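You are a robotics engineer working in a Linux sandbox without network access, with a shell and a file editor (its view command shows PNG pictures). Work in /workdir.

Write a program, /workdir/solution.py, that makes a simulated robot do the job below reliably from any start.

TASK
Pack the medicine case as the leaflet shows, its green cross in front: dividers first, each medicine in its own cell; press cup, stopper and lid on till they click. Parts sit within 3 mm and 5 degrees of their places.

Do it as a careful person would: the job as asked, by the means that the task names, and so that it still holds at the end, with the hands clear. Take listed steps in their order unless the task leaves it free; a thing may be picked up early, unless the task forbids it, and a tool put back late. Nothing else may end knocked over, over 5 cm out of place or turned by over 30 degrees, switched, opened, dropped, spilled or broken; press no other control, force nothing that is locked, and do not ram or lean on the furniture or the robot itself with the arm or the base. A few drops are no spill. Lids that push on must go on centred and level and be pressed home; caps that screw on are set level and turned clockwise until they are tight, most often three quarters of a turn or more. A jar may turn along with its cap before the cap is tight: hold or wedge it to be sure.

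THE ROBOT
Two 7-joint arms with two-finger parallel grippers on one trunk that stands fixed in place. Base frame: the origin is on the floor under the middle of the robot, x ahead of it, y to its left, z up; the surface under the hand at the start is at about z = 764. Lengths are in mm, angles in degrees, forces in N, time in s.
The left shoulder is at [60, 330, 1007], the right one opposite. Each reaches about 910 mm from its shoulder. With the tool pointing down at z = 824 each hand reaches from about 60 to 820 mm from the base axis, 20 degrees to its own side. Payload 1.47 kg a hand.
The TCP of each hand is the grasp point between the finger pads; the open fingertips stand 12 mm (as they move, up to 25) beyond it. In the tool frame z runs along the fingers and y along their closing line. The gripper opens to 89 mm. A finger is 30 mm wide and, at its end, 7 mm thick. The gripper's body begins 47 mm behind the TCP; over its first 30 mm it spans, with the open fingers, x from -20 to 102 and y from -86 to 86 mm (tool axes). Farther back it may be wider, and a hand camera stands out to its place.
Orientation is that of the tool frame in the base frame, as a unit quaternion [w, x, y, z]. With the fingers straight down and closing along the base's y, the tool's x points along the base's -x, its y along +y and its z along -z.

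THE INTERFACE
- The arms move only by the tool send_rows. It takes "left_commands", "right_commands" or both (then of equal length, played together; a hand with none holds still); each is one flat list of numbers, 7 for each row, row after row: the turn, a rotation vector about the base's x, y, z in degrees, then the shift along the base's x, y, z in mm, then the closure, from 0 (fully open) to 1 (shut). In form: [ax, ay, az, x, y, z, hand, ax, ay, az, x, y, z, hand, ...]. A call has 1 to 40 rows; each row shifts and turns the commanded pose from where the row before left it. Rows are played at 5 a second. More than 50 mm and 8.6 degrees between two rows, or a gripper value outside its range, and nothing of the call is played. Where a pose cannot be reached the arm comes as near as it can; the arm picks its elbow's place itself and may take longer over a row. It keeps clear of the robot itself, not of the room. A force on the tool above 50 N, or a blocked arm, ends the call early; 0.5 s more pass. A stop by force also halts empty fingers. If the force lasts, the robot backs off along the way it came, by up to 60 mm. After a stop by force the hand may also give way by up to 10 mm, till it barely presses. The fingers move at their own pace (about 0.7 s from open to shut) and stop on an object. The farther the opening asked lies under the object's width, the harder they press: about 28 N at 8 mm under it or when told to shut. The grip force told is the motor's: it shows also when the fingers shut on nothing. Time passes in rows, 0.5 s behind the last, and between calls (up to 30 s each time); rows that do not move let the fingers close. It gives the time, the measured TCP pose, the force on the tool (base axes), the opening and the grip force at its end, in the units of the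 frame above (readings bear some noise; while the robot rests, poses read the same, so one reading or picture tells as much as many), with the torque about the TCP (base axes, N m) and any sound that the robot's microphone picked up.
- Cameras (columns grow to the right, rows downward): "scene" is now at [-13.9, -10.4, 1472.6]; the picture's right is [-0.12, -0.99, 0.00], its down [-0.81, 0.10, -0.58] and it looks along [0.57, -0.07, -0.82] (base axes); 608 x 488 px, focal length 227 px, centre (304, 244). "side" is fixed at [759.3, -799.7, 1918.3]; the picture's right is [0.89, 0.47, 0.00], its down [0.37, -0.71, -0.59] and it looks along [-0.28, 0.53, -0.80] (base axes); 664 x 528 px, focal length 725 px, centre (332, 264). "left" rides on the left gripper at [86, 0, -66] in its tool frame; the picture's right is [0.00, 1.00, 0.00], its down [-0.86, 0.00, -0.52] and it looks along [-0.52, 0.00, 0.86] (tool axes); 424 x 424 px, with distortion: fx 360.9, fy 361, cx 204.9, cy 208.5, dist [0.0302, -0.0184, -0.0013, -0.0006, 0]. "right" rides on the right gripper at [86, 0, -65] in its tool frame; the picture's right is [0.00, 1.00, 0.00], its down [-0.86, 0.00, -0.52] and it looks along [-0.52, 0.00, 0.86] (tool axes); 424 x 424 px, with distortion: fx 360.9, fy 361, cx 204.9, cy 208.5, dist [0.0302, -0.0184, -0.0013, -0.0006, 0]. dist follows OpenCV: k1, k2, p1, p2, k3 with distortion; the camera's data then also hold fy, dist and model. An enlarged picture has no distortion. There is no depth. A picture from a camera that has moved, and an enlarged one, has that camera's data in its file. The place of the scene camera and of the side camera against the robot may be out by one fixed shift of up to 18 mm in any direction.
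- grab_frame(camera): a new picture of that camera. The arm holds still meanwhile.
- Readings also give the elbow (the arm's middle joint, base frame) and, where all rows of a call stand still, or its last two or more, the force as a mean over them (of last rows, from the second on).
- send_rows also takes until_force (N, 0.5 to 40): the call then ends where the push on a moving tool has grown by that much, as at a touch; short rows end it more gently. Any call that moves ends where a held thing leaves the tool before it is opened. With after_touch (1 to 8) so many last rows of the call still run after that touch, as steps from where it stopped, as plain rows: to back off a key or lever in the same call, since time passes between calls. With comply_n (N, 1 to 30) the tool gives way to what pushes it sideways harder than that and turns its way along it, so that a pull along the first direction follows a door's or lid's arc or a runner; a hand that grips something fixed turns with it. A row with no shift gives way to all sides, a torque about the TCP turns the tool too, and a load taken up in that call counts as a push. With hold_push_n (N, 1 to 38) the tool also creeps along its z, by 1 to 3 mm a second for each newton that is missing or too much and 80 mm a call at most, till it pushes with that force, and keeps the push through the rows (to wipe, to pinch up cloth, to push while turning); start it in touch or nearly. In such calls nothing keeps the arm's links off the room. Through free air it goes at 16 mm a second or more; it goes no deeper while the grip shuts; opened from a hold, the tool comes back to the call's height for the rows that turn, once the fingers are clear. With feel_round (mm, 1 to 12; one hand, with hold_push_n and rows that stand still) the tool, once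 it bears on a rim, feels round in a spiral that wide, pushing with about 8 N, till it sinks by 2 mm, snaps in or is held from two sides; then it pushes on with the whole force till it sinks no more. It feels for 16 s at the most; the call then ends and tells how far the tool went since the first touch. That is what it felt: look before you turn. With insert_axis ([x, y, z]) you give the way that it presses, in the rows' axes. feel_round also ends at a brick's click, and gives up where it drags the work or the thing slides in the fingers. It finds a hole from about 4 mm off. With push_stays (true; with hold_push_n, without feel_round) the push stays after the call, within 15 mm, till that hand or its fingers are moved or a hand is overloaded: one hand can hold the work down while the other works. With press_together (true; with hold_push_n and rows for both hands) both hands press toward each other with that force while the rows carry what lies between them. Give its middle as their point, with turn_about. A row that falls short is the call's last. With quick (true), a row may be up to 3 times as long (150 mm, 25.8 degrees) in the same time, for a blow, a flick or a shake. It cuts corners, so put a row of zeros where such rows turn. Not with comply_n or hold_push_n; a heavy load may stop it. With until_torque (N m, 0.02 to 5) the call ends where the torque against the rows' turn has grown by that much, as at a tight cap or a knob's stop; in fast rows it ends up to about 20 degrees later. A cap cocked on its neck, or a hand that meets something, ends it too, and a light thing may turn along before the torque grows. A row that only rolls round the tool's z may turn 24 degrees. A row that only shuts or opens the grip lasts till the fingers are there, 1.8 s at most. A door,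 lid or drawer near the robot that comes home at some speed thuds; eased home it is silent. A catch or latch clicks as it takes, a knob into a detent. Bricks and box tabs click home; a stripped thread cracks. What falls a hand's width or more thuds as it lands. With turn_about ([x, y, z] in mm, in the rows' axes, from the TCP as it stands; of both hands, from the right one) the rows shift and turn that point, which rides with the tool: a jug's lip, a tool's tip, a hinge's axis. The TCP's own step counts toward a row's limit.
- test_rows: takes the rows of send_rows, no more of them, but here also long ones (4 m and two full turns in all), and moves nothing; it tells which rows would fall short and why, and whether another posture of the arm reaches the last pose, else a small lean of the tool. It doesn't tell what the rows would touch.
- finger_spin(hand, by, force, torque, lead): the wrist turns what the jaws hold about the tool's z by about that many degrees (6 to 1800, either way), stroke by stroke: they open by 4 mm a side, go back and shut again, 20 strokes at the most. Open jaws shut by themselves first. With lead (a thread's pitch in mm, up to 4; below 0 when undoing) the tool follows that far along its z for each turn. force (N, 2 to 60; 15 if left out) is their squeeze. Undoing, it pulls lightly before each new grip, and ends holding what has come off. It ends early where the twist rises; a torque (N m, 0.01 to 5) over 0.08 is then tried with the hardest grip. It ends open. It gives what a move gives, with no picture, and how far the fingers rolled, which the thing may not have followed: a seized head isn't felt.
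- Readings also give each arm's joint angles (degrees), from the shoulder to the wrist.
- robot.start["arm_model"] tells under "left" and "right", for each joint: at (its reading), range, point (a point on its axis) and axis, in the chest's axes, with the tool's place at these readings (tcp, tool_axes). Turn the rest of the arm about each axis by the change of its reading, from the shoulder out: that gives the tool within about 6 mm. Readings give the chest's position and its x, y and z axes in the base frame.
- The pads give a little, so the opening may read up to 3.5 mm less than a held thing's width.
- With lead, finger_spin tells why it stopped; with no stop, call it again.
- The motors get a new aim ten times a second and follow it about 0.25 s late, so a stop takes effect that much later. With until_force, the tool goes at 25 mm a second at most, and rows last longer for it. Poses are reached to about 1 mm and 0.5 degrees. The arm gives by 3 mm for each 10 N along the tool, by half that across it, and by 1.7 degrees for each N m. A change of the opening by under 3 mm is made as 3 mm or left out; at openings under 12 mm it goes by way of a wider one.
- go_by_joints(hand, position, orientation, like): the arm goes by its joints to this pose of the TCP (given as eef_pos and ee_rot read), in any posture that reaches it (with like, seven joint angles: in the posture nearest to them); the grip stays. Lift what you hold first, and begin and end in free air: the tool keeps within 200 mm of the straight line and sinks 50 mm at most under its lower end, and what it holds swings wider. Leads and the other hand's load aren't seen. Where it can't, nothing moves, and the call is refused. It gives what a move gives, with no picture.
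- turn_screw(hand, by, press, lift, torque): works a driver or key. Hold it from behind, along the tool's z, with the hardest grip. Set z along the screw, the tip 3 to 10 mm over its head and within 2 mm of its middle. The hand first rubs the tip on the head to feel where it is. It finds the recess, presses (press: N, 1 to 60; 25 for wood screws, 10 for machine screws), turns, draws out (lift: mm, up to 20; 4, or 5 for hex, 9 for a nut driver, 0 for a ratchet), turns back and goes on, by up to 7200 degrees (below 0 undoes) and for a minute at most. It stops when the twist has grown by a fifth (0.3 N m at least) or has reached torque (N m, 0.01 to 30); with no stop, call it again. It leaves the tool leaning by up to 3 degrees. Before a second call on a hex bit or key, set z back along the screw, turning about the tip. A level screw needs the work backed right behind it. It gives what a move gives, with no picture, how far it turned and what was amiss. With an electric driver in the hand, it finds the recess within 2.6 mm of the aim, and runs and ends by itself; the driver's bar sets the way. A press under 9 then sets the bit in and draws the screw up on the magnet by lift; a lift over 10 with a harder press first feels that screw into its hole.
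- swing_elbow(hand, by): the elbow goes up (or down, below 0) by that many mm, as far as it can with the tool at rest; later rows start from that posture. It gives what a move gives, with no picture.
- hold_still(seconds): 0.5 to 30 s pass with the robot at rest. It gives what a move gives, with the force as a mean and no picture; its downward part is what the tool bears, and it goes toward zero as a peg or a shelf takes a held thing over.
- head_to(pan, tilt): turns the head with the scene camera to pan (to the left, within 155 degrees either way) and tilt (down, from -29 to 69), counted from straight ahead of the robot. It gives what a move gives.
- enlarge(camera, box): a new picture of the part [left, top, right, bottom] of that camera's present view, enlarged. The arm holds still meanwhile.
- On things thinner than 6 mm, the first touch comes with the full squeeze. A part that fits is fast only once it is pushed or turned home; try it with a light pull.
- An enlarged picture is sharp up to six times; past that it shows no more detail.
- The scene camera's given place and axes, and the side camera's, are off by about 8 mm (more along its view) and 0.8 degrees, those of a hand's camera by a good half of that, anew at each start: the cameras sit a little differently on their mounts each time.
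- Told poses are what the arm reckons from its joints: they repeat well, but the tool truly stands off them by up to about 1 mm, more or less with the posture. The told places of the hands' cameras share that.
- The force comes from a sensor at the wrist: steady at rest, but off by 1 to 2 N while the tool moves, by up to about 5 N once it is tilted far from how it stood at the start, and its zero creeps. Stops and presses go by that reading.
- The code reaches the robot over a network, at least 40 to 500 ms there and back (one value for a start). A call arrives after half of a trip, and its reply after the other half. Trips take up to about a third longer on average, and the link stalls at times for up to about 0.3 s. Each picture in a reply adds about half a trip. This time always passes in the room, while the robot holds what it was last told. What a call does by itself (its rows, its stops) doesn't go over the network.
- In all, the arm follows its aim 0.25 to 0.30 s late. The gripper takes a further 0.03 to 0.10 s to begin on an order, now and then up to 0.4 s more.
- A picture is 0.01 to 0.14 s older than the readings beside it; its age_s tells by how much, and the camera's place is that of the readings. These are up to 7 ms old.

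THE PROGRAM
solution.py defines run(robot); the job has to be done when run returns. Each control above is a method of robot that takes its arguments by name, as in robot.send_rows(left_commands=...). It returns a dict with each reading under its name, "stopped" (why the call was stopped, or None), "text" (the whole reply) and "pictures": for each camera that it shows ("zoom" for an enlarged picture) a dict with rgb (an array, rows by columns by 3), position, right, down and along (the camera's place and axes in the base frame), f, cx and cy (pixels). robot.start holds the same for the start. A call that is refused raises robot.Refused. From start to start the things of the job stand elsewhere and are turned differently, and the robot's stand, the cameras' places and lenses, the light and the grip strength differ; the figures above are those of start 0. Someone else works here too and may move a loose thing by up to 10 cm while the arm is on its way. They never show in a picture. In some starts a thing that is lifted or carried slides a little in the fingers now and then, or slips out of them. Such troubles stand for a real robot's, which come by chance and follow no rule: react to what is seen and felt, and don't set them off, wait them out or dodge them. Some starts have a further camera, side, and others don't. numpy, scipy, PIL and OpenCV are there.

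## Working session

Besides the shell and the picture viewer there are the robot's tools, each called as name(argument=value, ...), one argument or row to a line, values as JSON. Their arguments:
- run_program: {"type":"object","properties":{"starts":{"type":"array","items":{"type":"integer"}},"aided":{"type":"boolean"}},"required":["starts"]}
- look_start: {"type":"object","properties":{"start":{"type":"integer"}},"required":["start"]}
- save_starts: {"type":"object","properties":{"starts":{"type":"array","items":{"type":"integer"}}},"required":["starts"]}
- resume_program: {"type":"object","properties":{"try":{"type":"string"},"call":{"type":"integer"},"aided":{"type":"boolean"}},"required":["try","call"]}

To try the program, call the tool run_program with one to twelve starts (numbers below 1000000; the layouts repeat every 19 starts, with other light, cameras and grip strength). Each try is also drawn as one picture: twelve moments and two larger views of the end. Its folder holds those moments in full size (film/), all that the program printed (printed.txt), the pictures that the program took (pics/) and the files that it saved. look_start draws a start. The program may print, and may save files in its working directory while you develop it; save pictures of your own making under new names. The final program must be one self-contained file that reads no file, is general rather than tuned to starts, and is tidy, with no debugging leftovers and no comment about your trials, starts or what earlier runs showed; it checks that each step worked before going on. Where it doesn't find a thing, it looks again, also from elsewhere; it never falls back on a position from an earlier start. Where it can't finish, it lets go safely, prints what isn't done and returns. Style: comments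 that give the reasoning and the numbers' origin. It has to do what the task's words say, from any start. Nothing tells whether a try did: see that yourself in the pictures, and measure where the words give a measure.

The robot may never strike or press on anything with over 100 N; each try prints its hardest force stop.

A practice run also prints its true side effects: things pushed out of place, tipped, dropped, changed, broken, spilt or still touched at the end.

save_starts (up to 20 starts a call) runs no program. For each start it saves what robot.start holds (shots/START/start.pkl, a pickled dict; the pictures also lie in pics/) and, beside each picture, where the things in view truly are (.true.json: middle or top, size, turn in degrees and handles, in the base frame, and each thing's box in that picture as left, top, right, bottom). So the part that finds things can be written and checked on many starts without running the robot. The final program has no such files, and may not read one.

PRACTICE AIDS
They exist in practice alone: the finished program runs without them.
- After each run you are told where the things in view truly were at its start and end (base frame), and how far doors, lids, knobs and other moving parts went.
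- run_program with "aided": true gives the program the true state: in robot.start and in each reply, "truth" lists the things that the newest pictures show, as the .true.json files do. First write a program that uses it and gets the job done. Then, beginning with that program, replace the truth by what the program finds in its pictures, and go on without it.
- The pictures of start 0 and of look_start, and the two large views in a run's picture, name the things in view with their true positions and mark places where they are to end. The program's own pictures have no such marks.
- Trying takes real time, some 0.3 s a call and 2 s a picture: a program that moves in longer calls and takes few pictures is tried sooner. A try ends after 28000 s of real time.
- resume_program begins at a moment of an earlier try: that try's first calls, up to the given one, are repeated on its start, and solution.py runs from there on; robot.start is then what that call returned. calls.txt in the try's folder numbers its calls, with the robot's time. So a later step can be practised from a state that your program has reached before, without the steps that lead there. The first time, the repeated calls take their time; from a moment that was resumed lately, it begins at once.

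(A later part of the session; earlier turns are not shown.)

```bash
cd /workdir; cat src/c_vision.py src/d_arm.py
```

```text
# ------------------------------------------------------------------------------------ seeing

# Middle and spread of the hue, least and most saturation and most brightness of the parts'
# colours, measured against the case's white. The wood has hue 25 to 31 and saturation under 0.52.
COLOURS = {"brown": (12, 13, 0.3, 2, 0.45), "orange": (23, 11, 0.64, 2, 9),
           "yellow": (46, 9, 0.55, 2, 9), "green": (114, 22, 0.25, 2, 9),
           "teal": (162, 24, 0.25, 2, 9), "blue": (219, 15, 0.3, 2, 9),
           "purple": (276, 24, 0.25, 2, 9), "pink": (341, 17, 0.27, 0.54, 9),
           "red": (1, 11, 0.53, 2, 9)}


class Camera:
    """What is learnt about one camera: its seat on its mount, its carrier's error, its white."""

    def __init__(self, name):
        self.name, self.seat, self.offset = name, np.eye(4), np.eye(4)
        self.white = np.float32([200, 195, 185])        # warm white, until the case has been seen


class View:
    """One undistorted picture with its camera's pose, and the (shape, pose) of the grippers."""

    def __init__(self, picture, camera, grippers=()):
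        self.camera, self.grippers = camera, list(grippers)
        self.error = np.eye(4)      # of the arm in this posture, if the picture shows it
        self.rgb = picture["rgb"].astype(np.float32)
        axes = np.array([picture["right"], picture["down"], picture["along"]]).T
        self.told = pose(picture["position"], Rotation.from_matrix(axes).as_matrix())
        self.f, self.centre = picture["f"], np.array([picture["cx"], picture["cy"]]) - 0.5
        self.size = np.array(self.rgb.shape[1::-1])
        # In logarithms an edge is as strong in shade as in light.
        self.log = cv2.GaussianBlur(np.log(self.rgb + 14), (0, 0), 0.8)
        self.masks = {}

    @property
    def pose(self):
        return self.error @ self.camera.offset @ self.told @ self.camera.seat

    @property
    def eye(self):
        return self.pose[:3, 3]

    def project(self, points, camera_pose=None):
        q = apply(inverse(self.pose if camera_pose is None else camera_pose), points)
        return self.centre + self.f * q[..., :2] / np.maximum(q[..., 2:], 1)

    def on_level(self, pixels, z):
        """Where the rays through these pixels meet the height z."""
        pixels = np.asarray(pixels, float)
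        rays = np.c_[(pixels - self.centre) / self.f, np.ones(len(pixels))] @ self.pose[:3, :3].T
        return self.eye + rays * (z - self.eye[2]) / np.minimum(rays[:, 2:], -0.01)

    def pixels_per_mm(self, point):
        return self.f / max(apply(inverse(self.pose), point)[2], 1)

    def contains(self, pixels, border=0):
        return ((pixels >= border) & (pixels <= self.size - 1 - border)).all(-1)

    def mask(self, colour):
        """From 0 to 1 for each pixel: how surely it has this colour."""
        if colour not in self.masks:
            rgb = cv2.GaussianBlur(self.rgb + 1, (0, 0), 1.0) / self.camera.white
            hue, saturation, value = cv2.split(cv2.cvtColor(rgb, cv2.COLOR_RGB2HSV))
            if colour == "white":       # the tablecloth is pale too, but 8 % short of green
                pinkness = (rgb[..., 0] + rgb[..., 2]) / 2 / rgb[..., 1] - 1
                tests = [(0.04 - np.abs(pinkness)) / 0.025, (0.22 - saturation) / 0.06,
                         (value - 0.35) / 0.1]
            else:
                middle, spread, dull, vivid, brightest = COLOURS[colour]
                tests = [(spread - np.abs((hue - middle + 180) % 360 - 180)) / 4,
                         (saturation - dull) / 0.08, (vivid - saturation) / 0.08,
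                         (brightest - value) / 0.08, (value - 0.1) / 0.05]
            self.masks[colour] = np.clip(0.5 + np.min(tests, axis=0), 0, 1)
        return self.masks[colour]

    def silhouette(self, things):
        image = np.zeros(self.rgb.shape[:2], np.uint8)
        for shape, T in things:
            paint(image, self.project, shape, T)
        return image


def paint(image, project, shape, T):
    for solid in shape.solids:
        corners = np.clip(project(apply(T, solid.points)), -9000, 9000)
        cv2.fillConvexPoly(image, cv2.convexHull((corners * 8).astype(np.int32)), 1, shift=3)


def sample(image, pixels):
    pixels = pixels.astype(np.float32)
    return cv2.remap(image, pixels[..., 0], pixels[..., 1], cv2.INTER_LINEAR,
                     borderMode=cv2.BORDER_REPLICATE)


def smooth_rows(rows, sigma):
    return cv2.GaussianBlur(rows, (2 * math.ceil(3 * sigma) + 1, 1), sigma,
                            borderType=cv2.BORDER_REPLICATE)


class Traces:
    """A model's visible edges in one view, and what the picture holds along a line across each.

    `strength[i, k]` tells how much the picture looks like an edge at `offsets[k]` pixels from the
    i-th edge point; `slopes[i]` how far that point moves across its edge as the pose is nudged.
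    """

    def __init__(self, view, shape, T, others, reach):
        self.view, self.scale = view, view.pixels_per_mm(apply(T, shape.middle))
        local, along, outward, colours = shape.edges(apply(inverse(T), view.eye))
        points = apply(T, local)
        pixels = view.project(points)
        tangents = view.project(apply(T, local + along)) - pixels
        keep = view.contains(pixels, 3) & (np.linalg.norm(tangents, axis=1) > 0.15 * self.scale)
        keep[keep] = ~hidden(view.eye, points[keep], [(shape, T)], 0.25)
        keep[keep] = ~hidden(view.eye, points[keep], list(others) + view.grippers, -0.7)
        self.local, self.points, self.pixels = local[keep], points[keep], pixels[keep]
        self.count, self.colours = int(keep.sum()), colours[keep]
        if not self.count:
            return
        tangents = unit(tangents[keep])
        normals = tangents[:, ::-1] * [1, -1]
        out = view.project(self.points + outward[keep] @ T[:3, :3].T) - self.pixels
        self.normals = normals * np.where((normals * out).sum(1) < 0, -1, 1)[:, None]
        self.half = int(reach * self.scale) + 6
        self.offsets = np.arange(-self.half, self.half + 1)
        self.line = self.pixels[:, None] + self.offsets[:, None] * self.normals[:, None]
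        span = float(np.clip(0.5 * self.scale, 0.8, 2.5))    # averaging along the edge, for grain
        profile = sum(sample(view.log, self.line + k * span * tangents[:, None])
                      for k in (-1, 0, 1)) / 3
        self.gradient = np.linalg.norm(np.gradient(profile, axis=1), axis=2)
        # Wood grain and shading are soft slopes: only what stands out from its flanks counts.
        crisp = self.gradient - cv2.erode(self.gradient, np.ones((1, 7), np.uint8))
        self.strength = (crisp / (crisp + 0.03)).astype(np.float32)
        about = apply(T, shape.middle)
        moves = [np.broadcast_to(axis, self.points.shape) for axis in (X, Y, Z)]
        moves += [np.cross(axis, self.points - about) * math.pi / 180 for axis in (X, Y, Z)]
        self.slopes = np.array([((view.project(self.points + 0.1 * m) - self.pixels)
                                 * self.normals).sum(1) * 10 for m in moves]).T

    def colour_steps(self, width):
        """High where the part's colour lies just inside an outline and not just outside it."""
        steps = np.zeros_like(self.strength)
        width = max(2, round(width * self.scale))
        kernel = np.r_[np.ones(width), 0, -np.ones(width)].astype(np.float32)[None] / width
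        for colour in set(self.colours) - {None}:
            rows = self.colours == colour
            steps[rows] = cv2.filter2D(sample(self.view.mask(colour), self.line[rows]), -1, kernel,
                                       borderType=cv2.BORDER_REPLICATE)
        return steps

    def nearest_edges(self, within):
        """For each point the offset (px) of the best edge about `within` mm of it, and its worth."""
        g = self.gradient
        peaks = np.zeros(g.shape, bool)
        peaks[:, 1:-1] = (g[:, 1:-1] >= g[:, :-2]) & (g[:, 1:-1] > g[:, 2:])
        nearness = np.exp(-0.5 * (self.offsets / max(within * self.scale, 0.9)) ** 2)
        worth = peaks * self.strength * nearness
        rows, k = np.arange(self.count), np.clip(worth.argmax(1), 1, len(self.offsets) - 2)
        left, top, right = g[rows, k - 1], g[rows, k], g[rows, k + 1]
        fraction = np.clip((right - left) / (2 * (2 * top - left - right) + 1e-9), -0.5, 0.5)
        return self.offsets[k] + fraction, worth[rows, k]


def moved(shape, T, step):
    """T shifted by step[:3] and turned by step[3:] about the shape's middle."""
    about = apply(T, shape.middle)
    return nudged(pose(about), step) @ pose(-about) @ T


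def fit(shape, T, views, freedom, others=(), search=True):
    """The pose near T at which the model's edges lie best on the pictures' edges, and how well.

    The columns of `freedom` (6 x n) are the steps by which T may be wrong. They are searched at
    random, ever more narrowly, for the best sum of edge and colour evidence; least squares on the
    nearest edges then finishes. The quality is the mean edge strength at the model's edges.
    """
    random, start = np.random.default_rng(0), T
    to_free = np.linalg.pinv(freedom)
    span = np.linalg.norm(freedom[:3], axis=0) + np.linalg.norm(freedom[3:], axis=0) * shape.radius / 80
    widest = span.max()

    def traces(reach):
        found = [Traces(view, shape, T, others, reach) for view in views]
        return [t for t in found if t.count > 5]

    def drift():
        return to_free @ np.r_[apply(T, shape.middle) - apply(start, shape.middle),
                               difference(T, start)[3:]]

    reach = widest
    while search and reach > 0.9:
        seen = traces(1.6 * reach)
        if not seen:
            return T, 0.0
        best, spread = np.zeros(len(span)), np.minimum(1, reach / span)
        for narrowing in (1, 0.5, 0.25):
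            blur = max(reach * narrowing / 7, 0.2)
            tries = best + random.uniform(-1, 1, (700, len(span))) * spread * narrowing
            tries[0] = best
            score = -0.01 * ((tries + drift()) ** 2).sum(1)
            for t in seen:
                rows = np.arange(0, t.count, 1 + t.count // 220)
                width = max(blur * t.scale, 0.6)
                edges = cv2.dilate(t.strength, np.ones((1, 2 * int(width) + 1), np.uint8))
                evidence = smooth_rows(edges, width) + t.colour_steps(4 * blur)
                k = np.rint(tries @ (t.slopes[rows] @ freedom).T).astype(int) + t.half
                score += evidence[rows, np.clip(k, 0, 2 * t.half)].mean(1) / len(seen)
            best = tries[score.argmax()]
        T = moved(shape, T, freedom @ best)
        reach *= 0.45
    for within in (0.9, 0.6, 0.4, 0.3):
        seen = traces(3 * within)
        if not seen:
            return T, 0.0
        A, b = [np.eye(len(span))], [-drift()]
        for t in seen:
            offset, worth = t.nearest_edges(within)
            weight = np.sqrt(worth) / max(0.4 * t.scale, 0.7)
            A.append(t.slopes @ freedom * weight[:, None])
            b.append(offset * weight)
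        T = moved(shape, T, freedom @ np.linalg.lstsq(np.vstack(A), np.concatenate(b), rcond=None)[0])
    seen = traces(1)
    worth = [t.nearest_edges(0.4)[1] for t in seen]
    return T, float(np.concatenate(worth).mean()) if seen else 0.0


def free(shift, rise, tilt, yaw):
    """Freedom for `fit`, in the base's axes; what is given as 0 is held fixed."""
    steps = np.diag([shift, shift, rise, tilt, tilt, yaw]).astype(float)
    return steps[:, steps.any(0)]


def calibrate(shape, views, poses):
    """Sets the cameras' seats and offsets from views of one fixed thing, and returns its pose.

    `poses` are the fits in the single views, which disagree as long as the seats are wrong. The
    unknowns are scaled by how wrong each may be, after the interface: a seat by 4 mm and 0.5
    degrees, an arm by 1 mm, each told pose by a little more; the thing stands level.
    """
    cameras, seen = list(dict.fromkeys(view.camera for view in views)), []
    for view, T in zip(views, poses):
        t = Traces(view, shape, T, (), 1)
        offset, worth = t.nearest_edges(0.4)
        seen.append((t.local, t.pixels + offset[:, None] * t.normals, t.normals, np.sqrt(worth) * 0.7))
    scale = np.array([[30, 30, 30, 0.1, 0.1, 3]] + [[4, 4, 4, 0.5, 0.5, 0.5], [1, 1, 1, 0, 0, 0]] * len(cameras)
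                     + [[0.4, 0.4, 0.4, 0.1, 0.1, 0.1]] * len(views))
    start = pose(np.mean([T[:3, 3] for T in poses], axis=0), turn(Z, heading(poses[0][:3, 0])))

    def adopt(unknowns):
        steps = iter(unknowns.reshape(-1, 6) * scale)
        T = nudged(start, next(steps))
        for camera in cameras:
            camera.seat, camera.offset = nudged(np.eye(4), next(steps)), nudged(np.eye(4), next(steps))
        return T, steps

    def misfit(unknowns):
        (T, errors), rows = adopt(unknowns), [unknowns]
        for view, error, (local, pixels, normals, weight) in zip(views, errors, seen):
            expected = view.project(apply(T, local), nudged(view.pose, error))
            rows.append(((expected - pixels) * normals).sum(1) * weight)
        return np.concatenate(rows)

    return adopt(least_squares(misfit, np.zeros(scale.size)).x)[0]


# ------------------------------------------------------------------------------------- arms

FULL_OPENING = 88.9
ROW_SHIFT, ROW_TURN, MOST_ROWS = 45.0, 8.0, 40      # a little under the interface's limits
CAMERA_AT = np.array([86.0, 0.0, -66.0])            # in the tool frame, as the interface tells
CAMERA_ALONG = np.array([-0.518, 0.0, 0.855])
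WRIST_BEHIND, WRIST_ASIDE = 247.0, 76.0             # from the TCP to joint 6, from arm_model
LONGEST_REACH = 636.0                               # shoulder to joint 6; 649 is fully stretched
JOINT_MARGIN = np.array([20, 10, 20, 8, 40, 10, 20])    # the arm picks its own elbow: leave room


def fingertip(opening):
    """How far the fingertips stand beyond the TCP; they swing on links 55 mm long."""
    return math.sqrt(55 ** 2 - (opening / 2 - 9) ** 2) - 30


@functools.lru_cache(maxsize=None)
def gripper(opening):
    """The gripper in the tool frame: its fingers, the whole of it, and points all over it."""
    y, tip = opening / 2, fingertip(opening)
    pads, links = [], []
    for s in (-1, 1):
        pads += [box(31, (s * y, s * (y + 6.5)), (tip - 39, tip)),
                 box(16, (s * (y + 6.5), s * (y + 12.5)), (tip - 40, tip - 7.5))]
        knee = (52 + 0.4 * opening, -39 - 0.34 * opening)
        outline = [(13.5, y + 4.5, tip - 40), (13.5, y + 17.5, tip - 40), (6, y + 12.5, tip - 22),
                   (7, knee[0], knee[1] + 6), (7, knee[0], knee[1] - 8), (15, 20, -75), (15, 50, -85)]
        links += [Solid([(t * a, s * b, c) for a, b, c in outline for t in (-1, 1)])]
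    body = [Solid([(s * x, t * 50, z) for x, z in ((20, -47), (33, -150))
                   for s in (-1, 1) for t in (-1, 1)]),
            Solid([(x, s * 15, z) for x, z in ((68, -52), (88, -47), (103, -66), (103, -92), (30, -90),
                                               (30, -150)) for s in (-1, 1)]),     # camera, bracket
            box((-57, -30), 50, (-118, -80)),
            lathe(None, (41, -260), (41, -150), sides=12)]
    points = ([s.surface(4.5) for s in pads] + [s.surface(8) for s in links]
              + [s.surface(13) for s in body])
    return Shape(*pads, *links), Shape(*pads, *links, *body), np.vstack(points)


def capsule(a, b, radius):
    corners = unit(np.array([d for d in itertools.product((-1, 0, 1), repeat=3) if any(d)], float))
    return Solid(np.vstack([a + radius * corners, b + radius * corners]))


class Link:
    """The robot, with its latest readings and the number of clicks heard so far."""

    def __init__(self, robot):
        self.robot, self.readings, self.clicks = robot, dict(robot.start), 0

    def call(self, control, **arguments):
        try:
            reply = getattr(self.robot, control)(**arguments)
        except self.robot.Refused as refusal:
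            raise Trouble(f"{control} was refused: {refusal}") from None
        self.readings.update(reply)
        self.clicks += any(word in str(reply.get("heard")) for word in ("click", "snap"))
        return reply


class Arm:
    """One arm. Rows are steps from the commanded pose, so that pose is tracked in `aim`.

    `held` is None, or the part that the fingers have in the `hold`; `in_hand` is that part's pose
    in the tool frame.
    """

    def __init__(self, link, name):
        self.link, self.name, self.camera = link, name, Camera(name)
        self.side = 1 if name == "left" else -1
        start = link.robot.start
        self.model = {k: np.array(v) for k, v in start["arm_model"][name].items()}
        self.chest = pose(start["chest position"], np.array(start["chest axes"]).T)
        self.shoulder = apply(self.chest, self.model["point"][0])
        self.aim, self.asked = self.pose, self.opening
        self.held = self.hold = self.in_hand = None

    def reading(self, what):
        return np.array(self.link.readings[f"{self.name}_{what}"], float)

    @property
    def pose(self):
        w, x, y, z = self.reading("ee_rot")
        told = pose(self.reading("eef_pos"), Rotation.from_quat([x, y, z, w]).as_matrix())
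        return self.camera.offset @ told

    @property
    def opening(self):
        return float(self.reading("gripper_width"))

    @property
    def force(self):
        return self.reading("wrist_force")

    def grips(self, hold):
        """The pads give by up to 3.5 mm, and the motor pushes only against something."""
        return (max(hold.width - 4.3, 0.4) < self.opening < hold.width + 2
                and self.reading("gripper_force") > 2)

    def forward(self, joints):
        """The tool's pose at these joint angles, and each joint's axis and a point on it."""
        T, axes, points = self.chest, [], []
        turns = Rotation.from_rotvec(self.model["axis"] * (joints - self.model["at"])[:, None],
                                     degrees=True).as_matrix()
        for R, axis, point in zip(turns, self.model["axis"], self.model["point"]):
            axes.append(T[:3, :3] @ axis)
            points.append(apply(T, point))
            T = T @ pose(point - R @ point, R)
        tool = T @ pose(self.model["tcp"], self.model["tool_axes"].T)
        return tool, np.array(axes), np.array(points)

    def bones(self, joints):
        """The shoulder, the elbow, the two wrist joints and the gripper's root."""
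        tool, _, points = self.forward(joints)
        return np.vstack([points[[1, 3, 5]], apply(tool, [[0, 0, -WRIST_BEHIND], [0, 0, -150]])])

    def body(self, joints=None):
        """The whole arm as the other arm's obstacle: its links are some 100 mm thick."""
        joints = self.reading("joint angles") if joints is None else joints
        bones = self.bones(joints)
        hand = Solid(apply(self.forward(joints)[0], box((-85, 130), 230, (-150, 50)).points))
        links = [capsule(a, b, 85) for a, b in zip(bones, bones[1:])]
        return Shape(hand, *links), np.eye(4)

    def stretch(self, T):
        """The least distance from the shoulder to the wrist with which the tool can be at T."""
        d = T[:3, 3] - WRIST_BEHIND * T[:3, 2] - self.shoulder
        along = d @ T[:3, 2]
        return math.hypot(along, math.sqrt(max(d @ d - along ** 2, 0)) - WRIST_ASIDE)

    def posture(self, T, margin=1.0):
        """Joint angles for T with the elbow straight up; None if they are near their limits."""
        if not 140 + 35 * margin < self.stretch(T) < LONGEST_REACH + 10 * (1 - margin):
            return None
        d = T[:3, 3] - WRIST_BEHIND * T[:3, 2] - self.shoulder
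        joints = np.array([-self.side * heading(d), 15, 0, 100, 0, 65, 0.0])
        free = [0, 1, 3, 4, 5, 6]
        for count in range(30):
            tool, axes, points = self.forward(joints)
            if count == 0:      # begin with joint 7 on the right side of its circle
                x = T[:3, 0] - T[:3, 2] * (T[:3, 0] @ tool[:3, 2]) / max(T[:3, 2] @ tool[:3, 2], 0.3)
                joints[6] = math.degrees(math.atan2(np.cross(tool[:3, 0], x) @ axes[6],
                                                    tool[:3, 0] @ x))
                continue
            error = difference(T, tool) * [1, 1, 1, 4, 4, 4]    # a degree counts as 4 mm
            if np.abs(error).max() < 0.3:
                joints[6] = (joints[6] + 180) % 360 - 180
                low, high = self.model["range"].T
                room = np.minimum(joints - low, high - joints)
                folded = joints[1] < -56 + 6 * margin       # the elbow would meet the trunk
                return joints if (room > margin * JOINT_MARGIN).all() and not folded else None
            J = np.c_[np.cross(axes, tool[:3, 3] - points) * math.pi / 180, 4 * axes][free].T
            step = np.linalg.solve(J.T @ J + 0.02 * np.eye(6), J.T @ error)
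            joints[free] += step * min(1, 25 / np.abs(step).max())
            joints[3] = max(joints[3], 26)      # keep the elbow bent the usual way
        return None

    def strain(self, T, joints):
        """A cost for working in this posture: stretched, folded, wound up or with a straight wrist,
        or with the camera on the side from which the other hand has to watch."""
        return ((max(0, self.stretch(T) - 560) / 50) ** 2 + max(0, joints[3] - 145) / 8
                + (joints[6] / 150) ** 4 + max(0, 25 - abs(joints[5])) / 8
                + 0.6 * max(0, -self.side * T[1, 0]))

    def way(self, start, end, T):
        """The (pose, joints) for each row of an even move between two postures; it ends at T."""
        length = np.linalg.norm(T[:3, 3] - self.forward(start)[0][:3, 3])
        pace = 22 if self.held else 35      # mm a row: a load is carried more gently
        count = math.ceil(max(length / pace, np.abs(end - start).max() / 7, 0.001))
        return [(self.forward(q)[0], q) for q in np.linspace(start, end, count + 1)[1:-1]] + [(T, end)]

    def rows_through(self, poses, step):
        closure = float(np.clip(1 - self.asked / FULL_OPENING, 0, 1))
        told, rows = inverse(self.camera.offset) @ np.array([self.aim, *poses]), []
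        for A, B in zip(told, told[1:]):
            d = difference(B, A)
            count = max(1, math.ceil(max(np.linalg.norm(d[:3]) / step, np.linalg.norm(d[3:]) / ROW_TURN)))
            # The robot takes shifts to 0.1 mm. Rounding the points, not the steps, loses nothing.
            points = np.linspace(A[:3, 3], B[:3, 3], count + 1).round(1)
            rows += [[*(d[3:] / count).tolist(), *shift, closure] for shift in np.diff(points, axis=0).tolist()]
        return rows

    def ended_early(self, reply):
        """Why the robot cut a move short, if it did. It then commands the pose that it got to."""
        why = reply["stopped"] or next((text for key, text in reply.items() if "out of reach" in key), "")
        if why:
            self.aim = self.pose
        return str(why)

    def move(self, *poses, step=ROW_SHIFT, touch=None, **options):
        """Goes straight through the poses; with `touch` (N), True if that force ended the move."""
        rows = self.rows_through(poses, step)
        if touch:
            options["until_force"] = float(touch)
        for first in range(0, len(rows), MOST_ROWS):
            options[f"{self.name}_commands"] = sum(rows[first:first + MOST_ROWS], [])
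            if why := self.ended_early(self.link.call("send_rows", **options)):
                if touch and "as much as was asked" in why:
                    return True
                raise Trouble(f"the {self.name} arm stopped: {why}")
        self.aim = poses[-1]
        return False

    def bumps(self, *poses):
        """Goes gently through the poses; True if something is in the way.

        The force reads wrong while the tool moves, so a stop counts only if a slower try meets it too.
        """
        return self.move(*poses, step=5, touch=4.5) and self.move(poses[-1], step=1.5, touch=7)

    def open_to(self, width):
        self.asked = min(width, FULL_OPENING)
        self.move(self.aim)

    def go_by_joints(self, T, joints):
        """Goes to T in about this posture; False if the robot refuses that."""
        told = inverse(self.camera.offset) @ T
        x, y, z, w = Rotation.from_matrix(told[:3, :3]).as_quat()
        try:
            reply = self.link.call("go_by_joints", hand=self.name, position=told[:3, 3].tolist(),
                                   orientation=[w, x, y, z], like=joints.tolist())
        except Trouble:
            return False
        if why := self.ended_early(reply):
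            raise Trouble(f"the {self.name} arm stopped: {why}")
        self.aim = T
        return True
```

```bash
cd /workdir; cat src/e_parts.py src/f_find.py
```

```text
# -------------------------------------------------------------------------------- the parts
# All sizes were measured in the hand cameras' pictures. The case's frame has its origin under the
# middle of its foot, x away from the green cross and y to the left, as the leaflet shows it.

FLOOR, RIM = 4.0, 40.0              # heights in the case
ROW, PITCH = 27.25, 50.75           # the cells' middles: x is +-ROW, and PITCH apart along y
BOARD_STEP = 8.0                    # the case stands on a board this thick, on the table
RACK = 12.0                         # the dividers stand in racks this high

# The table and the board with the blocks that hold the case's corners, in the case's frame.
BOARD = box((-110, 220), 840, (-BOARD_STEP, 0))
GROUND = Shape(box(3000, 3000, (-500, -BOARD_STEP)), BOARD, box(134, 228, (0, 12)))
BEDROCK = Shape(box(3000, 3000, (-500, -BOARD_STEP - 6)), box((-90, 200), 800, (-500, -6)))  # surely solid
CASE = Shape(box(112, 206, (0.7, 4.7), "white"), *frame(112, 206, 3, (4.7, RIM), "white"), spacing=4)
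CROSS = box((-56.1, -56), 16, (12, 28)).surface(2)
LEAFLET = Shape(Solid([(x, y, z) for x, z in ((-96.5, 0), (55, 262), (96.5, 0)) for y in (-210, 210)],
                      "white"), spacing=8)
HANDLE = Shape(bevelled(12, 79, (74, 84), 1.2, "teal"), box(12, (-39, -31), (58.4, 75), "teal"),
               box(12, (31, 39), (58.4, 75), "teal"))
LID = Shape(*HANDLE.solids, *frame(120, 213.6, 3.2, (0, 11.3), "teal"), box(112, 206, (8, 58.4)),
            spacing=4)
LONG_DIVIDER = Shape(
    plate((-96.5, 0), (96.5, 0), (99.5, 3), (99.5, 17), (-99.5, 17), (-99.5, 3)),
    *[plate((a, 17), (b, 17), (b, 34), (a, 34))
      for a, b in ((-99.5, -52.75), (-48.75, -2), (2, 48.75), (52.75, 99.5))], spacing=3)
SHORT_DIVIDER = Shape(
    plate((-52.5, 17), (52.5, 17), (52.5, 34), (-52.5, 34)),
    *[plate((2 * s, 0), (49.5 * s, 0), (52.5 * s, 3), (52.5 * s, 17), (2 * s, 17)) for s in (-1, 1)])


def rack(reach, length):
    """The wooden blocks on either side of a divider that waits to be packed."""
    return Shape(*[box((2.5 * s, reach * s), length, (0, RACK)) for s in (-1, 1)])


def bottle(colour, radius, shoulder, cap_radius, neck, height, cap_colour=None):
    body = lathe(colour, (radius - 2, 0), (radius, 2), *shoulder, (cap_radius, neck))
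    cap = lathe(cap_colour or colour, (cap_radius, neck), (cap_radius, height - 1.5),
                (cap_radius - 1.5, height))
    return Shape(body, cap)


# A way to hold a part: the point between the pads and the tool's axes, in the part's frame; the
# width there; how far the fingertips reach past that point (below 0: they go on by feel, down to
# what the part lies on); how far under the width to close (9 mm gives the full 28 N, card and thin
# plastic get half); how far the tool may be swung about its closing line; and a cost.
Hold = collections.namedtuple("Hold", "point axes width bite squeeze swing cost")


class Part:
    """A thing to pack. `pose` is where it was last measured, None while that isn't known.

    `kind` tells its symmetry and how it can rest; `marker` is the piece of it that has its colour,
    and `label` how far white counts as its own. `sign` tells points of its print that are reddish
    (1) or bluish (-1), and would be white if it were turned over. `goal` is its place in the case's frame, or
    in that of the part `base`, and `entry` how far above that place it first can touch anything.
    """

    def __init__(self, name, kind, colour, shape, holds, goal, entry=RIM - FLOOR, clicks=False,
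                 base=None, marker=None, label=0.75, sign=None, rack=None):
        self.name, self.kind, self.colour, self.shape, self.holds = name, kind, colour, shape, holds
        self.goal, self.entry, self.clicks, self.base = goal, entry, clicks, base
        self.marker, self.label, self.sign, self.rack = marker or shape, label, sign, rack
        step = 15 if kind == "round" else 180
        self.symmetries = np.array([pose(R=turn(Z, yaw)) for yaw in range(0, 360, step)])
        self.pose = self.last_seen = None
        self.sure = 0.0             # how much speaks for its being this way up, not the other
        self.hunches = []           # poses in which it may well be, if it has been dropped
        self.ruled_out = []         # points at which it has been looked for in vain
        self.vain_sights = []       # lines of sight along which it could not be made out
        self.tried = []             # tool poses in which it has been taken or set down
        self.borne = None           # the push that it has had from the fingertips, if any
        self.packed = self.clicked = self.fell = self.missed = False

    @property
    def thing(self):
        return self.shape, self.pose

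    def grips(self):
        """Each hold with the tool's poses, in the part's frame, at which only the pads touch."""
        grips = []
        for hold in self.holds:
            for swing in range(-hold.swing, hold.swing + 1, 10):
                R = hold.axes @ turn(Y, swing)
                grip = pose(hold.point + R[:, 2] * (hold.bite - fingertip(hold.width)), R)
                fingers = apply(grip, gripper(round(hold.width + 1))[2])
                if clearance(fingers, [(self.shape, np.eye(4))], 1) > 0:
                    grips.append((hold, grip))
        return grips

    def join(self, cap):
        """With the cap clicked on the two are one part, which is known and taken by the cap."""
        below = [Solid(s.points, s.colour) for s in self.shape.solids if s.low[2] < cap.goal[2, 3] - 1]
        self.marker = Shape(*[Solid(apply(cap.goal, s.points), s.colour) for s in cap.shape.solids])
        self.shape, self.colour, self.label = Shape(*below, *self.marker.solids), cap.colour, 0
        self.holds = [hold._replace(point=apply(cap.goal, hold.point)) for hold in cap.holds[:1]]
        self.sign = None
        self.__dict__.pop("grips", None)
        self.packed, cap.packed, cap.pose = False, True, None


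def leaflet_steps():
    """The parts in the leaflet's order."""
    def cell(row, column):
        return pose([row * ROW, (1.5 - column) * PITCH, FLOOR])

    def round_part(name, shape, holds, goal, **more):
        holds = [Hold(Z * z, pointing_down(0), width, bite, squeeze, 180, cost)
                 for cost, (z, width, bite, squeeze) in enumerate(holds)]
        return Part(name, "round", shape.solids[0].colour, shape, holds, goal, **more)

    def carton(name, colour, goal):
        holds = [Hold(Z * z, pointing_down(yaw), width, 9, 4, 180, cost)
                 for cost, z in enumerate((55, 44, 14)) for width, yaw in ((31, 0), (42, 90))]
        # The white band on the wide faces runs from 23.5 to 45 mm: not quite in the middle.
        below_band = np.array([(x, y, 21.2) for x in range(-16, 17, 2) for y in (-15.8, 15.8)])
        return Part(name, "carton", colour, Shape(box(42, 31, (0, 64), colour)), holds, goal,
                    sign=(1, below_band))

    def divider(name, shape, offsets, end, goal, rack):
        """Held by its faces; if it lies flat, by its edges near one `end`, to be handed over."""
        holds = [Hold(np.array([0, y, 25.5]), pointing_down(90), 3, 8.5, 9, 40, 0) for y in offsets]
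        holds += [Hold(np.array([0, y, 17]), np.array([s * Y, s * Z, X]).T, 34, -1.5, 5, 0, 4)
                  for y in (-end, end) for s in (-1, 1)]
        return Part(name, "divider", "teal", shape, holds, goal, label=0, rack=rack)

    tube = round_part("tablet tube", Shape(Pipe(lathe("orange", (16.7, 0), (18, 1.4), (18, 58)), 15.8, 1)),
                      [(49, 36, 9, 4.5), (38, 36, 9, 4.5), (12, 36, 9, 4.5)], cell(1, 2),
                      sign=(1, lathe(None, (18.4, 40), (18.4, 44)).points))   # above its label
    syrup = round_part("syrup", bottle("brown", 20, [(20, 48)], 11.6, 56.5, 74, "white"),
                       [(66, 23.2, 7, 9), (40, 40, 8, 9), (12, 40, 8, 9)], cell(1, 0))
    stopper = round_part("stopper", Shape(lathe("white", (13.5, 0), (15.5, 3), (15.5, 8)),
                                          lathe("white", (18, 8), (18, 18.5), (16.5, 20))),
                         [(14.5, 36, 5, 9), (17.5, 36, 5, 9), (9, 36, 6, 9)],
                         pose(Z * 50), entry=8, clicks=True, base=tube)
    # To turn it over from upside down, the pads' corners have to reach its rim from the plug's end.
    stopper.holds.append(Hold(Z * 1, pointing_down(0, -125), 36, 7.5, 9, 10, 3))
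    return [
        divider("long divider", LONG_DIVIDER, [0], 88, pose([0, 0, FLOOR]), rack(14.5, 140)),
        # A short divider is held beside its middle, where it has to come down on the long one.
        *[divider(f"short divider {k + 1}", SHORT_DIVIDER, [-26.5, 26.5], 33,
                  pose([0, (k - 1) * PITCH, FLOOR], turn(Z, 90)), rack(22.5, 80)) for k in range(3)],
        carton("plasters", "red", cell(1, 3)),
        tube,
        round_part("gauze", Shape(lathe("white", (16, 0), (18, 2), (18, 60), (16, 62))),
                   [(52, 36, 9, 4.5), (40, 36, 9, 4.5), (12, 36, 9, 4.5)], cell(1, 1),
                   sign=(-1, lathe(None, (18.4, 40.3), (18.4, 41.7)).points)),  # its label's stripe
        syrup,
        stopper,
        round_part("cup", Shape(Pipe(lathe("pink", (15.1, 0), (14.65, 19.5)), 13.5, -1)),
                   [(14, 29.6, 5, 4.5), (17.5, 29.5, 5, 4.5), (2.5, 30.1, 5, 4.5)],
                   pose(Z * 57.2), entry=17, clicks=True, base=syrup, label=0),
        round_part("balm", bottle("green", 20, [(20, 36.5), (19.2, 41.2)], 15, 46, 60),
                   [(54, 30, 6, 9), (32, 40, 8, 9), (10, 40, 8, 9)], cell(-1, 3)),
        round_part("lotion", bottle("purple", 20, [(20, 50)], 11.4, 58, 76),
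                   [(68, 22.8, 7, 9), (41, 40, 8, 9), (12, 40, 8, 9)], cell(-1, 2)),
        carton("saline", "yellow", cell(-1, 1)),
        round_part("eye drops", bottle("blue", 17.5, [(17.5, 40)], 8.9, 47.5, 66),
                   [(58, 17.8, 7, 9), (34, 35, 8, 9), (12, 35, 8, 9)], cell(-1, 0)),
        Part("lid", "lid", "teal", LID, [Hold(Z * 79, pointing_down(90), 12, 9, 9, 30, 0),
                                         Hold(Z * 78, pointing_down(0), 79, 8, 9, 30, 2)],
             pose(Z * (RIM - 8)), entry=8, clicks=True, marker=HANDLE, label=0)]


# ---------------------------------------------------------------------------- finding parts

class Patch:
    """The piece of a view round a point, coarsely sampled, as evidence for or against a part."""

    def __init__(self, view, part, near, reach, others):
        self.view, self.marker, self.near = view, part.marker, near
        self.grain = max(part.marker.radius / 40, 1.25)         # mm a pixel
        self.margin = math.ceil(reach / self.grain)
        self.inner = math.ceil((1.2 * part.marker.radius + 5) / self.grain)
        self.step, self.origin = self.grain * view.pixels_per_mm(near), view.project(near)
        steps = np.arange(-self.inner - self.margin, self.inner + self.margin + 1) * self.step
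        pixels = self.origin + np.dstack(np.meshgrid(steps, steps))
        depth = view.f / view.pixels_per_mm(near)
        coarse = pixels[::2, ::2]
        points = apply(view.pose, np.dstack([(coarse - view.centre) / view.f,
                                             np.ones(coarse.shape[:2])]).reshape(-1, 3) * depth)
        behind = hidden(view.eye, points, list(others) + view.grippers, -1).reshape(coarse.shape[:2])
        behind = behind.repeat(2, 0).repeat(2, 1)[:len(steps), :len(steps)]
        # Where another teal part shows, in front or behind, the colour tells nothing.
        alike = [thing for thing in others if thing[0].solids[0].colour == part.colour == "teal"]
        self.seen = (view.contains(pixels) & ~behind) * (1 - sample(np.float32(view.silhouette(alike)), pixels))
        self.colour = sample(view.mask(part.colour), pixels) * self.seen
        self.own = np.maximum(self.colour, part.label * sample(view.mask("white"), pixels) * self.seen)

    def contrast(self, R, shifts):
        """For the marker turned by R and shifted from `near`: colour inside less colour round it.

        Returned with the share of the marker that is in sight, as the weight of this view.
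        """
        inside = np.zeros((2 * self.inner + 1,) * 2, np.uint8)
        paint(inside, lambda p: (self.view.project(p) - self.origin) / self.step + self.inner,
              self.marker, pose(self.near - R @ self.marker.middle, R))
        ring = cv2.dilate(inside, np.ones((3, 3), np.uint8), iterations=round(4 / self.grain)) - inside
        at = np.rint((self.view.project(self.near + shifts) - self.origin) / self.step).astype(int)
        u, v = np.clip(at + self.margin, 0, 2 * self.margin).T

        def mean(image, where):
            return cv2.matchTemplate(image, where / np.float32(max(where.sum(), 1)), cv2.TM_CCORR)[v, u]

        # White counts as a label only beside enough of the part's own colour.
        own = np.minimum(mean(self.own, inside), 2.5 * mean(self.colour, inside))
        seen = mean(self.seen, inside)
        return own - mean(self.colour, ring) * seen, seen


def contrast(patches, R, shifts):
    colour, seen = np.array([patch.contrast(R, shifts) for patch in patches]).sum(0)
    return colour / (seen + 0.1 + 0.03 * len(patches)), seen


def rest_turns(part, closely):
    """The turns in which a part may be found: standing, lying, and from close by also leaning."""
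    def about_z(rests, step, whole=360):
        return [turn(Z, yaw) @ R for R in rests for yaw in range(0, whole, step)]

    def leaning(*angles):
        return [turn(axis, angle) for axis in (X, Y, -X, -Y) for angle in angles] * closely

    level = [np.eye(3)]
    if part.kind == "lid":
        return about_z(level + leaning(11, 24) * part.fell, 6, 180)
    if part.kind == "divider":
        fallen = [turn(X, pitch) @ turn(Y, roll) for pitch in (-24, -11, 0, 11, 24)
                  for roll in (-66, -44, -22, 0, 22, 44, 66, 90)]
        return about_z(level + [turn(Y, 90)] + fallen * (closely and part.fell), 6, 180)
    if part.kind == "carton":
        return about_z(level + [turn(X, 90), turn(Y, 90)] + leaning(18, *[40, 65] * part.fell), 18, 180)
    tilts = [90] + [15, 30, 50, 70, 110] * closely + [135, 160] * (closely and part.fell)
    return level + [turn(X, 180)] * part.fell + about_z([turn(X, tilt) for tilt in tilts], 30)


Sighting = collections.namedtuple("Sighting", "pose edges colour seen")


def judge(part, T, views, others):
    """How well the pictures bear out this pose.

    `edges` is the mean edge strength, `colour` the contrast (both about 0.7 where the part truly
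    is, under 0.4 elsewhere), and `seen` the share of the part in sight, summed over the views.
    """
    worth = [t.nearest_edges(0.4)[1] for t in (Traces(v, part.shape, T, others, 1) for v in views)
             if t.count > 5]
    middle = apply(T, part.marker.middle)
    patches = [Patch(v, part, middle, 1, others) for v in views if v.contains(v.project(middle), -99)]
    if not worth or not patches:
        return Sighting(T, 0.0, 0.0, 0.0)
    colour, seen = contrast(patches, T[:3, :3], np.zeros((1, 3)))
    return Sighting(T, float(np.concatenate(worth).mean()), float(colour[0]), float(seen[0]))


def merit(sighting):
    return sighting.edges + 0.7 * sighting.colour


def convincing(sighting):
    """A blurred picture shows rounded edges poorly; the colour then has to fit all the better."""
    return merit(sighting) > (0.73 if sighting.edges > 0.44 else 0.82) and sighting.edges > 0.28


def in_case(case, point):
    return (np.abs(apply(inverse(case), point)[:2]) < CASE.points.max(0)[:2] + 14).all()


def guesses(part, near, views, others, case, closely):
    """Poses near a point that match the colour's outline, best first, each with its contrast."""
    views = [view for view in views if view.contains(view.project(near), -15)]
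    levels = [-BOARD_STEP, -BOARD_STEP / 2, 0]      # on the table, leaning on the board, or on it
    if part.fell or in_case(case, near):            # or on other things
        levels += [FLOOR, RACK, 20, 29, 38, 48, 58, 68]
    reach = 10 + 0.3 * part.marker.radius
    patches = [Patch(view, part, near, 1.3 * reach + 8 + 0.6 * np.ptp(levels), others) for view in views]
    steps = np.arange(-reach, reach + 1, 2.5)
    grid = np.array(list(itertools.product(steps, steps, case[2, 3] + np.array(levels))))
    grid = grid[BOARD.distance(apply(inverse(case), grid + near * [1, 1, 0]) + 0.5 * Z) > 0]
    found = []
    for R in rest_turns(part, closely) if views else []:
        middle = R @ part.marker.middle
        shifts = grid + Z * (middle[2] - (part.shape.points @ R[2]).min() - near[2])
        scores = contrast(patches, R, shifts)[0] - 0.001 * (grid[:, 2] - case[2, 3])    # things fall
        plain = np.abs(R[2]).max() > 0.999      # standing or lying flat is likelier than leaning
        found.append((scores.max() + 0.08 * plain, pose(near + shifts[scores.argmax()] - middle, R)))
    return sorted(found, key=lambda item: -item[0])


def blobs(part, view, known, level):
    """Where things of the part's colour and about its size are, outside the known things."""
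    mask = (view.mask(part.colour) > 0.5) & (view.silhouette(list(known) + view.grippers) == 0)
    mask = cv2.morphologyEx(mask.astype(np.uint8), cv2.MORPH_OPEN, np.ones((2, 2), np.uint8))
    mask = cv2.morphologyEx(mask, cv2.MORPH_CLOSE, np.ones((3, 3), np.uint8))
    _, _, stats, centres = cv2.connectedComponentsWithStats(mask)
    points = view.on_level(centres[1:], level)
    sizes = np.sort(np.ptp(part.marker.points, axis=0))
    return [p for p, area in zip(points, stats[1:, cv2.CC_STAT_AREA])
            if 0.3 * sizes[0] * sizes[1] < area / view.pixels_per_mm(p) ** 2 < 2.5 * sizes[1] * sizes[2]]


def tilt(T):
    return angle_between(T[:3, 2], Z)


def turn_between(part, A, B):
    """The angle between two poses of a part, leaving out what its symmetry hides."""
    if part.kind == "round":
        return angle_between(A[:3, 2], B[:3, 2])
    return min(np.linalg.norm(turn_vector(A[:3, :3] @ turn(Z, yaw) @ B[:3, :3].T)) for yaw in (0, 180))


def gap_between(part, A, B):
    return np.linalg.norm(apply(A, part.shape.middle) - apply(B, part.shape.middle))


def best_fit(part, starts, views, others):
    """Fits the first few starts that differ, and returns the best Sighting.

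    A part that seems to stand nearly straight is also fitted standing quite straight, and that
    likelier pose is preferred: on squat white parts a wrong tilt can fit almost as well.
    """
    def fitted(T):
        lean = 2 if part.kind in ("divider", "lid") and tilt(T) < 5 else 9
        T = fit(part.shape, T, views, free(3, 3, lean, yaw if tilt(T) < 10 else 9), others)[0]
        return judge(part, T, views, others)

    tried, yaw = [], {"round": 0, "carton": 9}.get(part.kind, 4)
    for T in starts:
        if len(tried) < 6 + 3 * part.fell and all(
                turn_between(part, T, t) > 12 or gap_between(part, T, t) > 5 for t in tried):
            tried.append(T)
    found = [fitted(T) for T in tried]
    best = max(found, key=merit)
    if tilt(best.pose) > 8:
        best = max(best, fitted(best.pose), key=merit)
    for T in [s.pose for s in found if tilt(s.pose) < 16]:
        T = moved(part.shape, T, np.r_[0, 0, 0, unit(np.cross(T[:3, 2], Z)) * tilt(T)])
        straight = judge(part, fit(part.shape, T, views, free(3, 3, 0, yaw / 2), others)[0], views, others)
        if merit(straight) > merit(best) - 0.035 * (tilt(best.pose) > 0.01):
            best = straight
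    return best


def right_way_up(part, T, views, others):
    """T, or T turned over. The outline hardly tells: it takes slots, a mouth or a printed sign.

    One look may mislead, so the evidence is added to that of the earlier looks.
    """
    def evidence(T):
        traces = [Traces(view, part.shape, T, others, 1) for view in views]
        # Summed, not averaged: a pose that accounts for one more edge is the better one.
        total = sum((t.nearest_edges(0.4)[1] - 0.35).sum() for t in traces if t.count > 5) / 200
        if part.sign:
            sense, points = part.sign
            twins = apply(T, [points, points * [1, 1, -1] + 2 * part.shape.middle * Z])
            leads = []
            for view in views:
                red, _, blue = np.log(sample(view.rgb + 9, view.project(twins)) / view.camera.white).T
                behind = hidden(view.eye, np.vstack(twins), [(part.shape, T), *others, *view.grippers], 0)
                in_sight = (view.contains(view.project(twins)) & ~behind.reshape(2, -1)).all(0)
                leads += list(np.clip(sense * (red - blue), 0, 0.5)[in_sight] @ [1, -1])
            total += 4 * sum(leads) / (len(leads) + 9)
        kept = T[:3, 2] @ part.pose[:3, 2] > 0.7
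        return total + judge(part, T, views, others).colour + part.sure * kept

    over = moved(part.shape, T, np.r_[0, 0, 0, 180 * T[:3, 0]])
    poses = [T, fit(part.shape, over, views, free(1.5, 1.5, 1, 0), others)[0]]
    scores = [evidence(T) for T in poses]
    part.sure = np.ptp(scores)
    return poses[np.argmax(scores)]


def impossible(part, sighting, others, case):
    """Whether the part would be in the table or in something else: then that is what was seen."""
    points = apply(sighting.pose, part.shape.surface)

    def inside(depth, colour=None):
        return np.mean(np.any([solid.distance(apply(inverse(at), points)) < -depth for shape, at in others
                               for solid in shape.solids if colour in (None, solid.colour)] or [[0]], axis=0))

    sunk = BEDROCK.distance(apply(inverse(case), points)).min() < 0
    return ((sunk and sighting.seen > 1.3)      # a single view tells little of the depth
            or inside(4) > 0.15 or inside(-2.5, part.colour) > 0.6)
```

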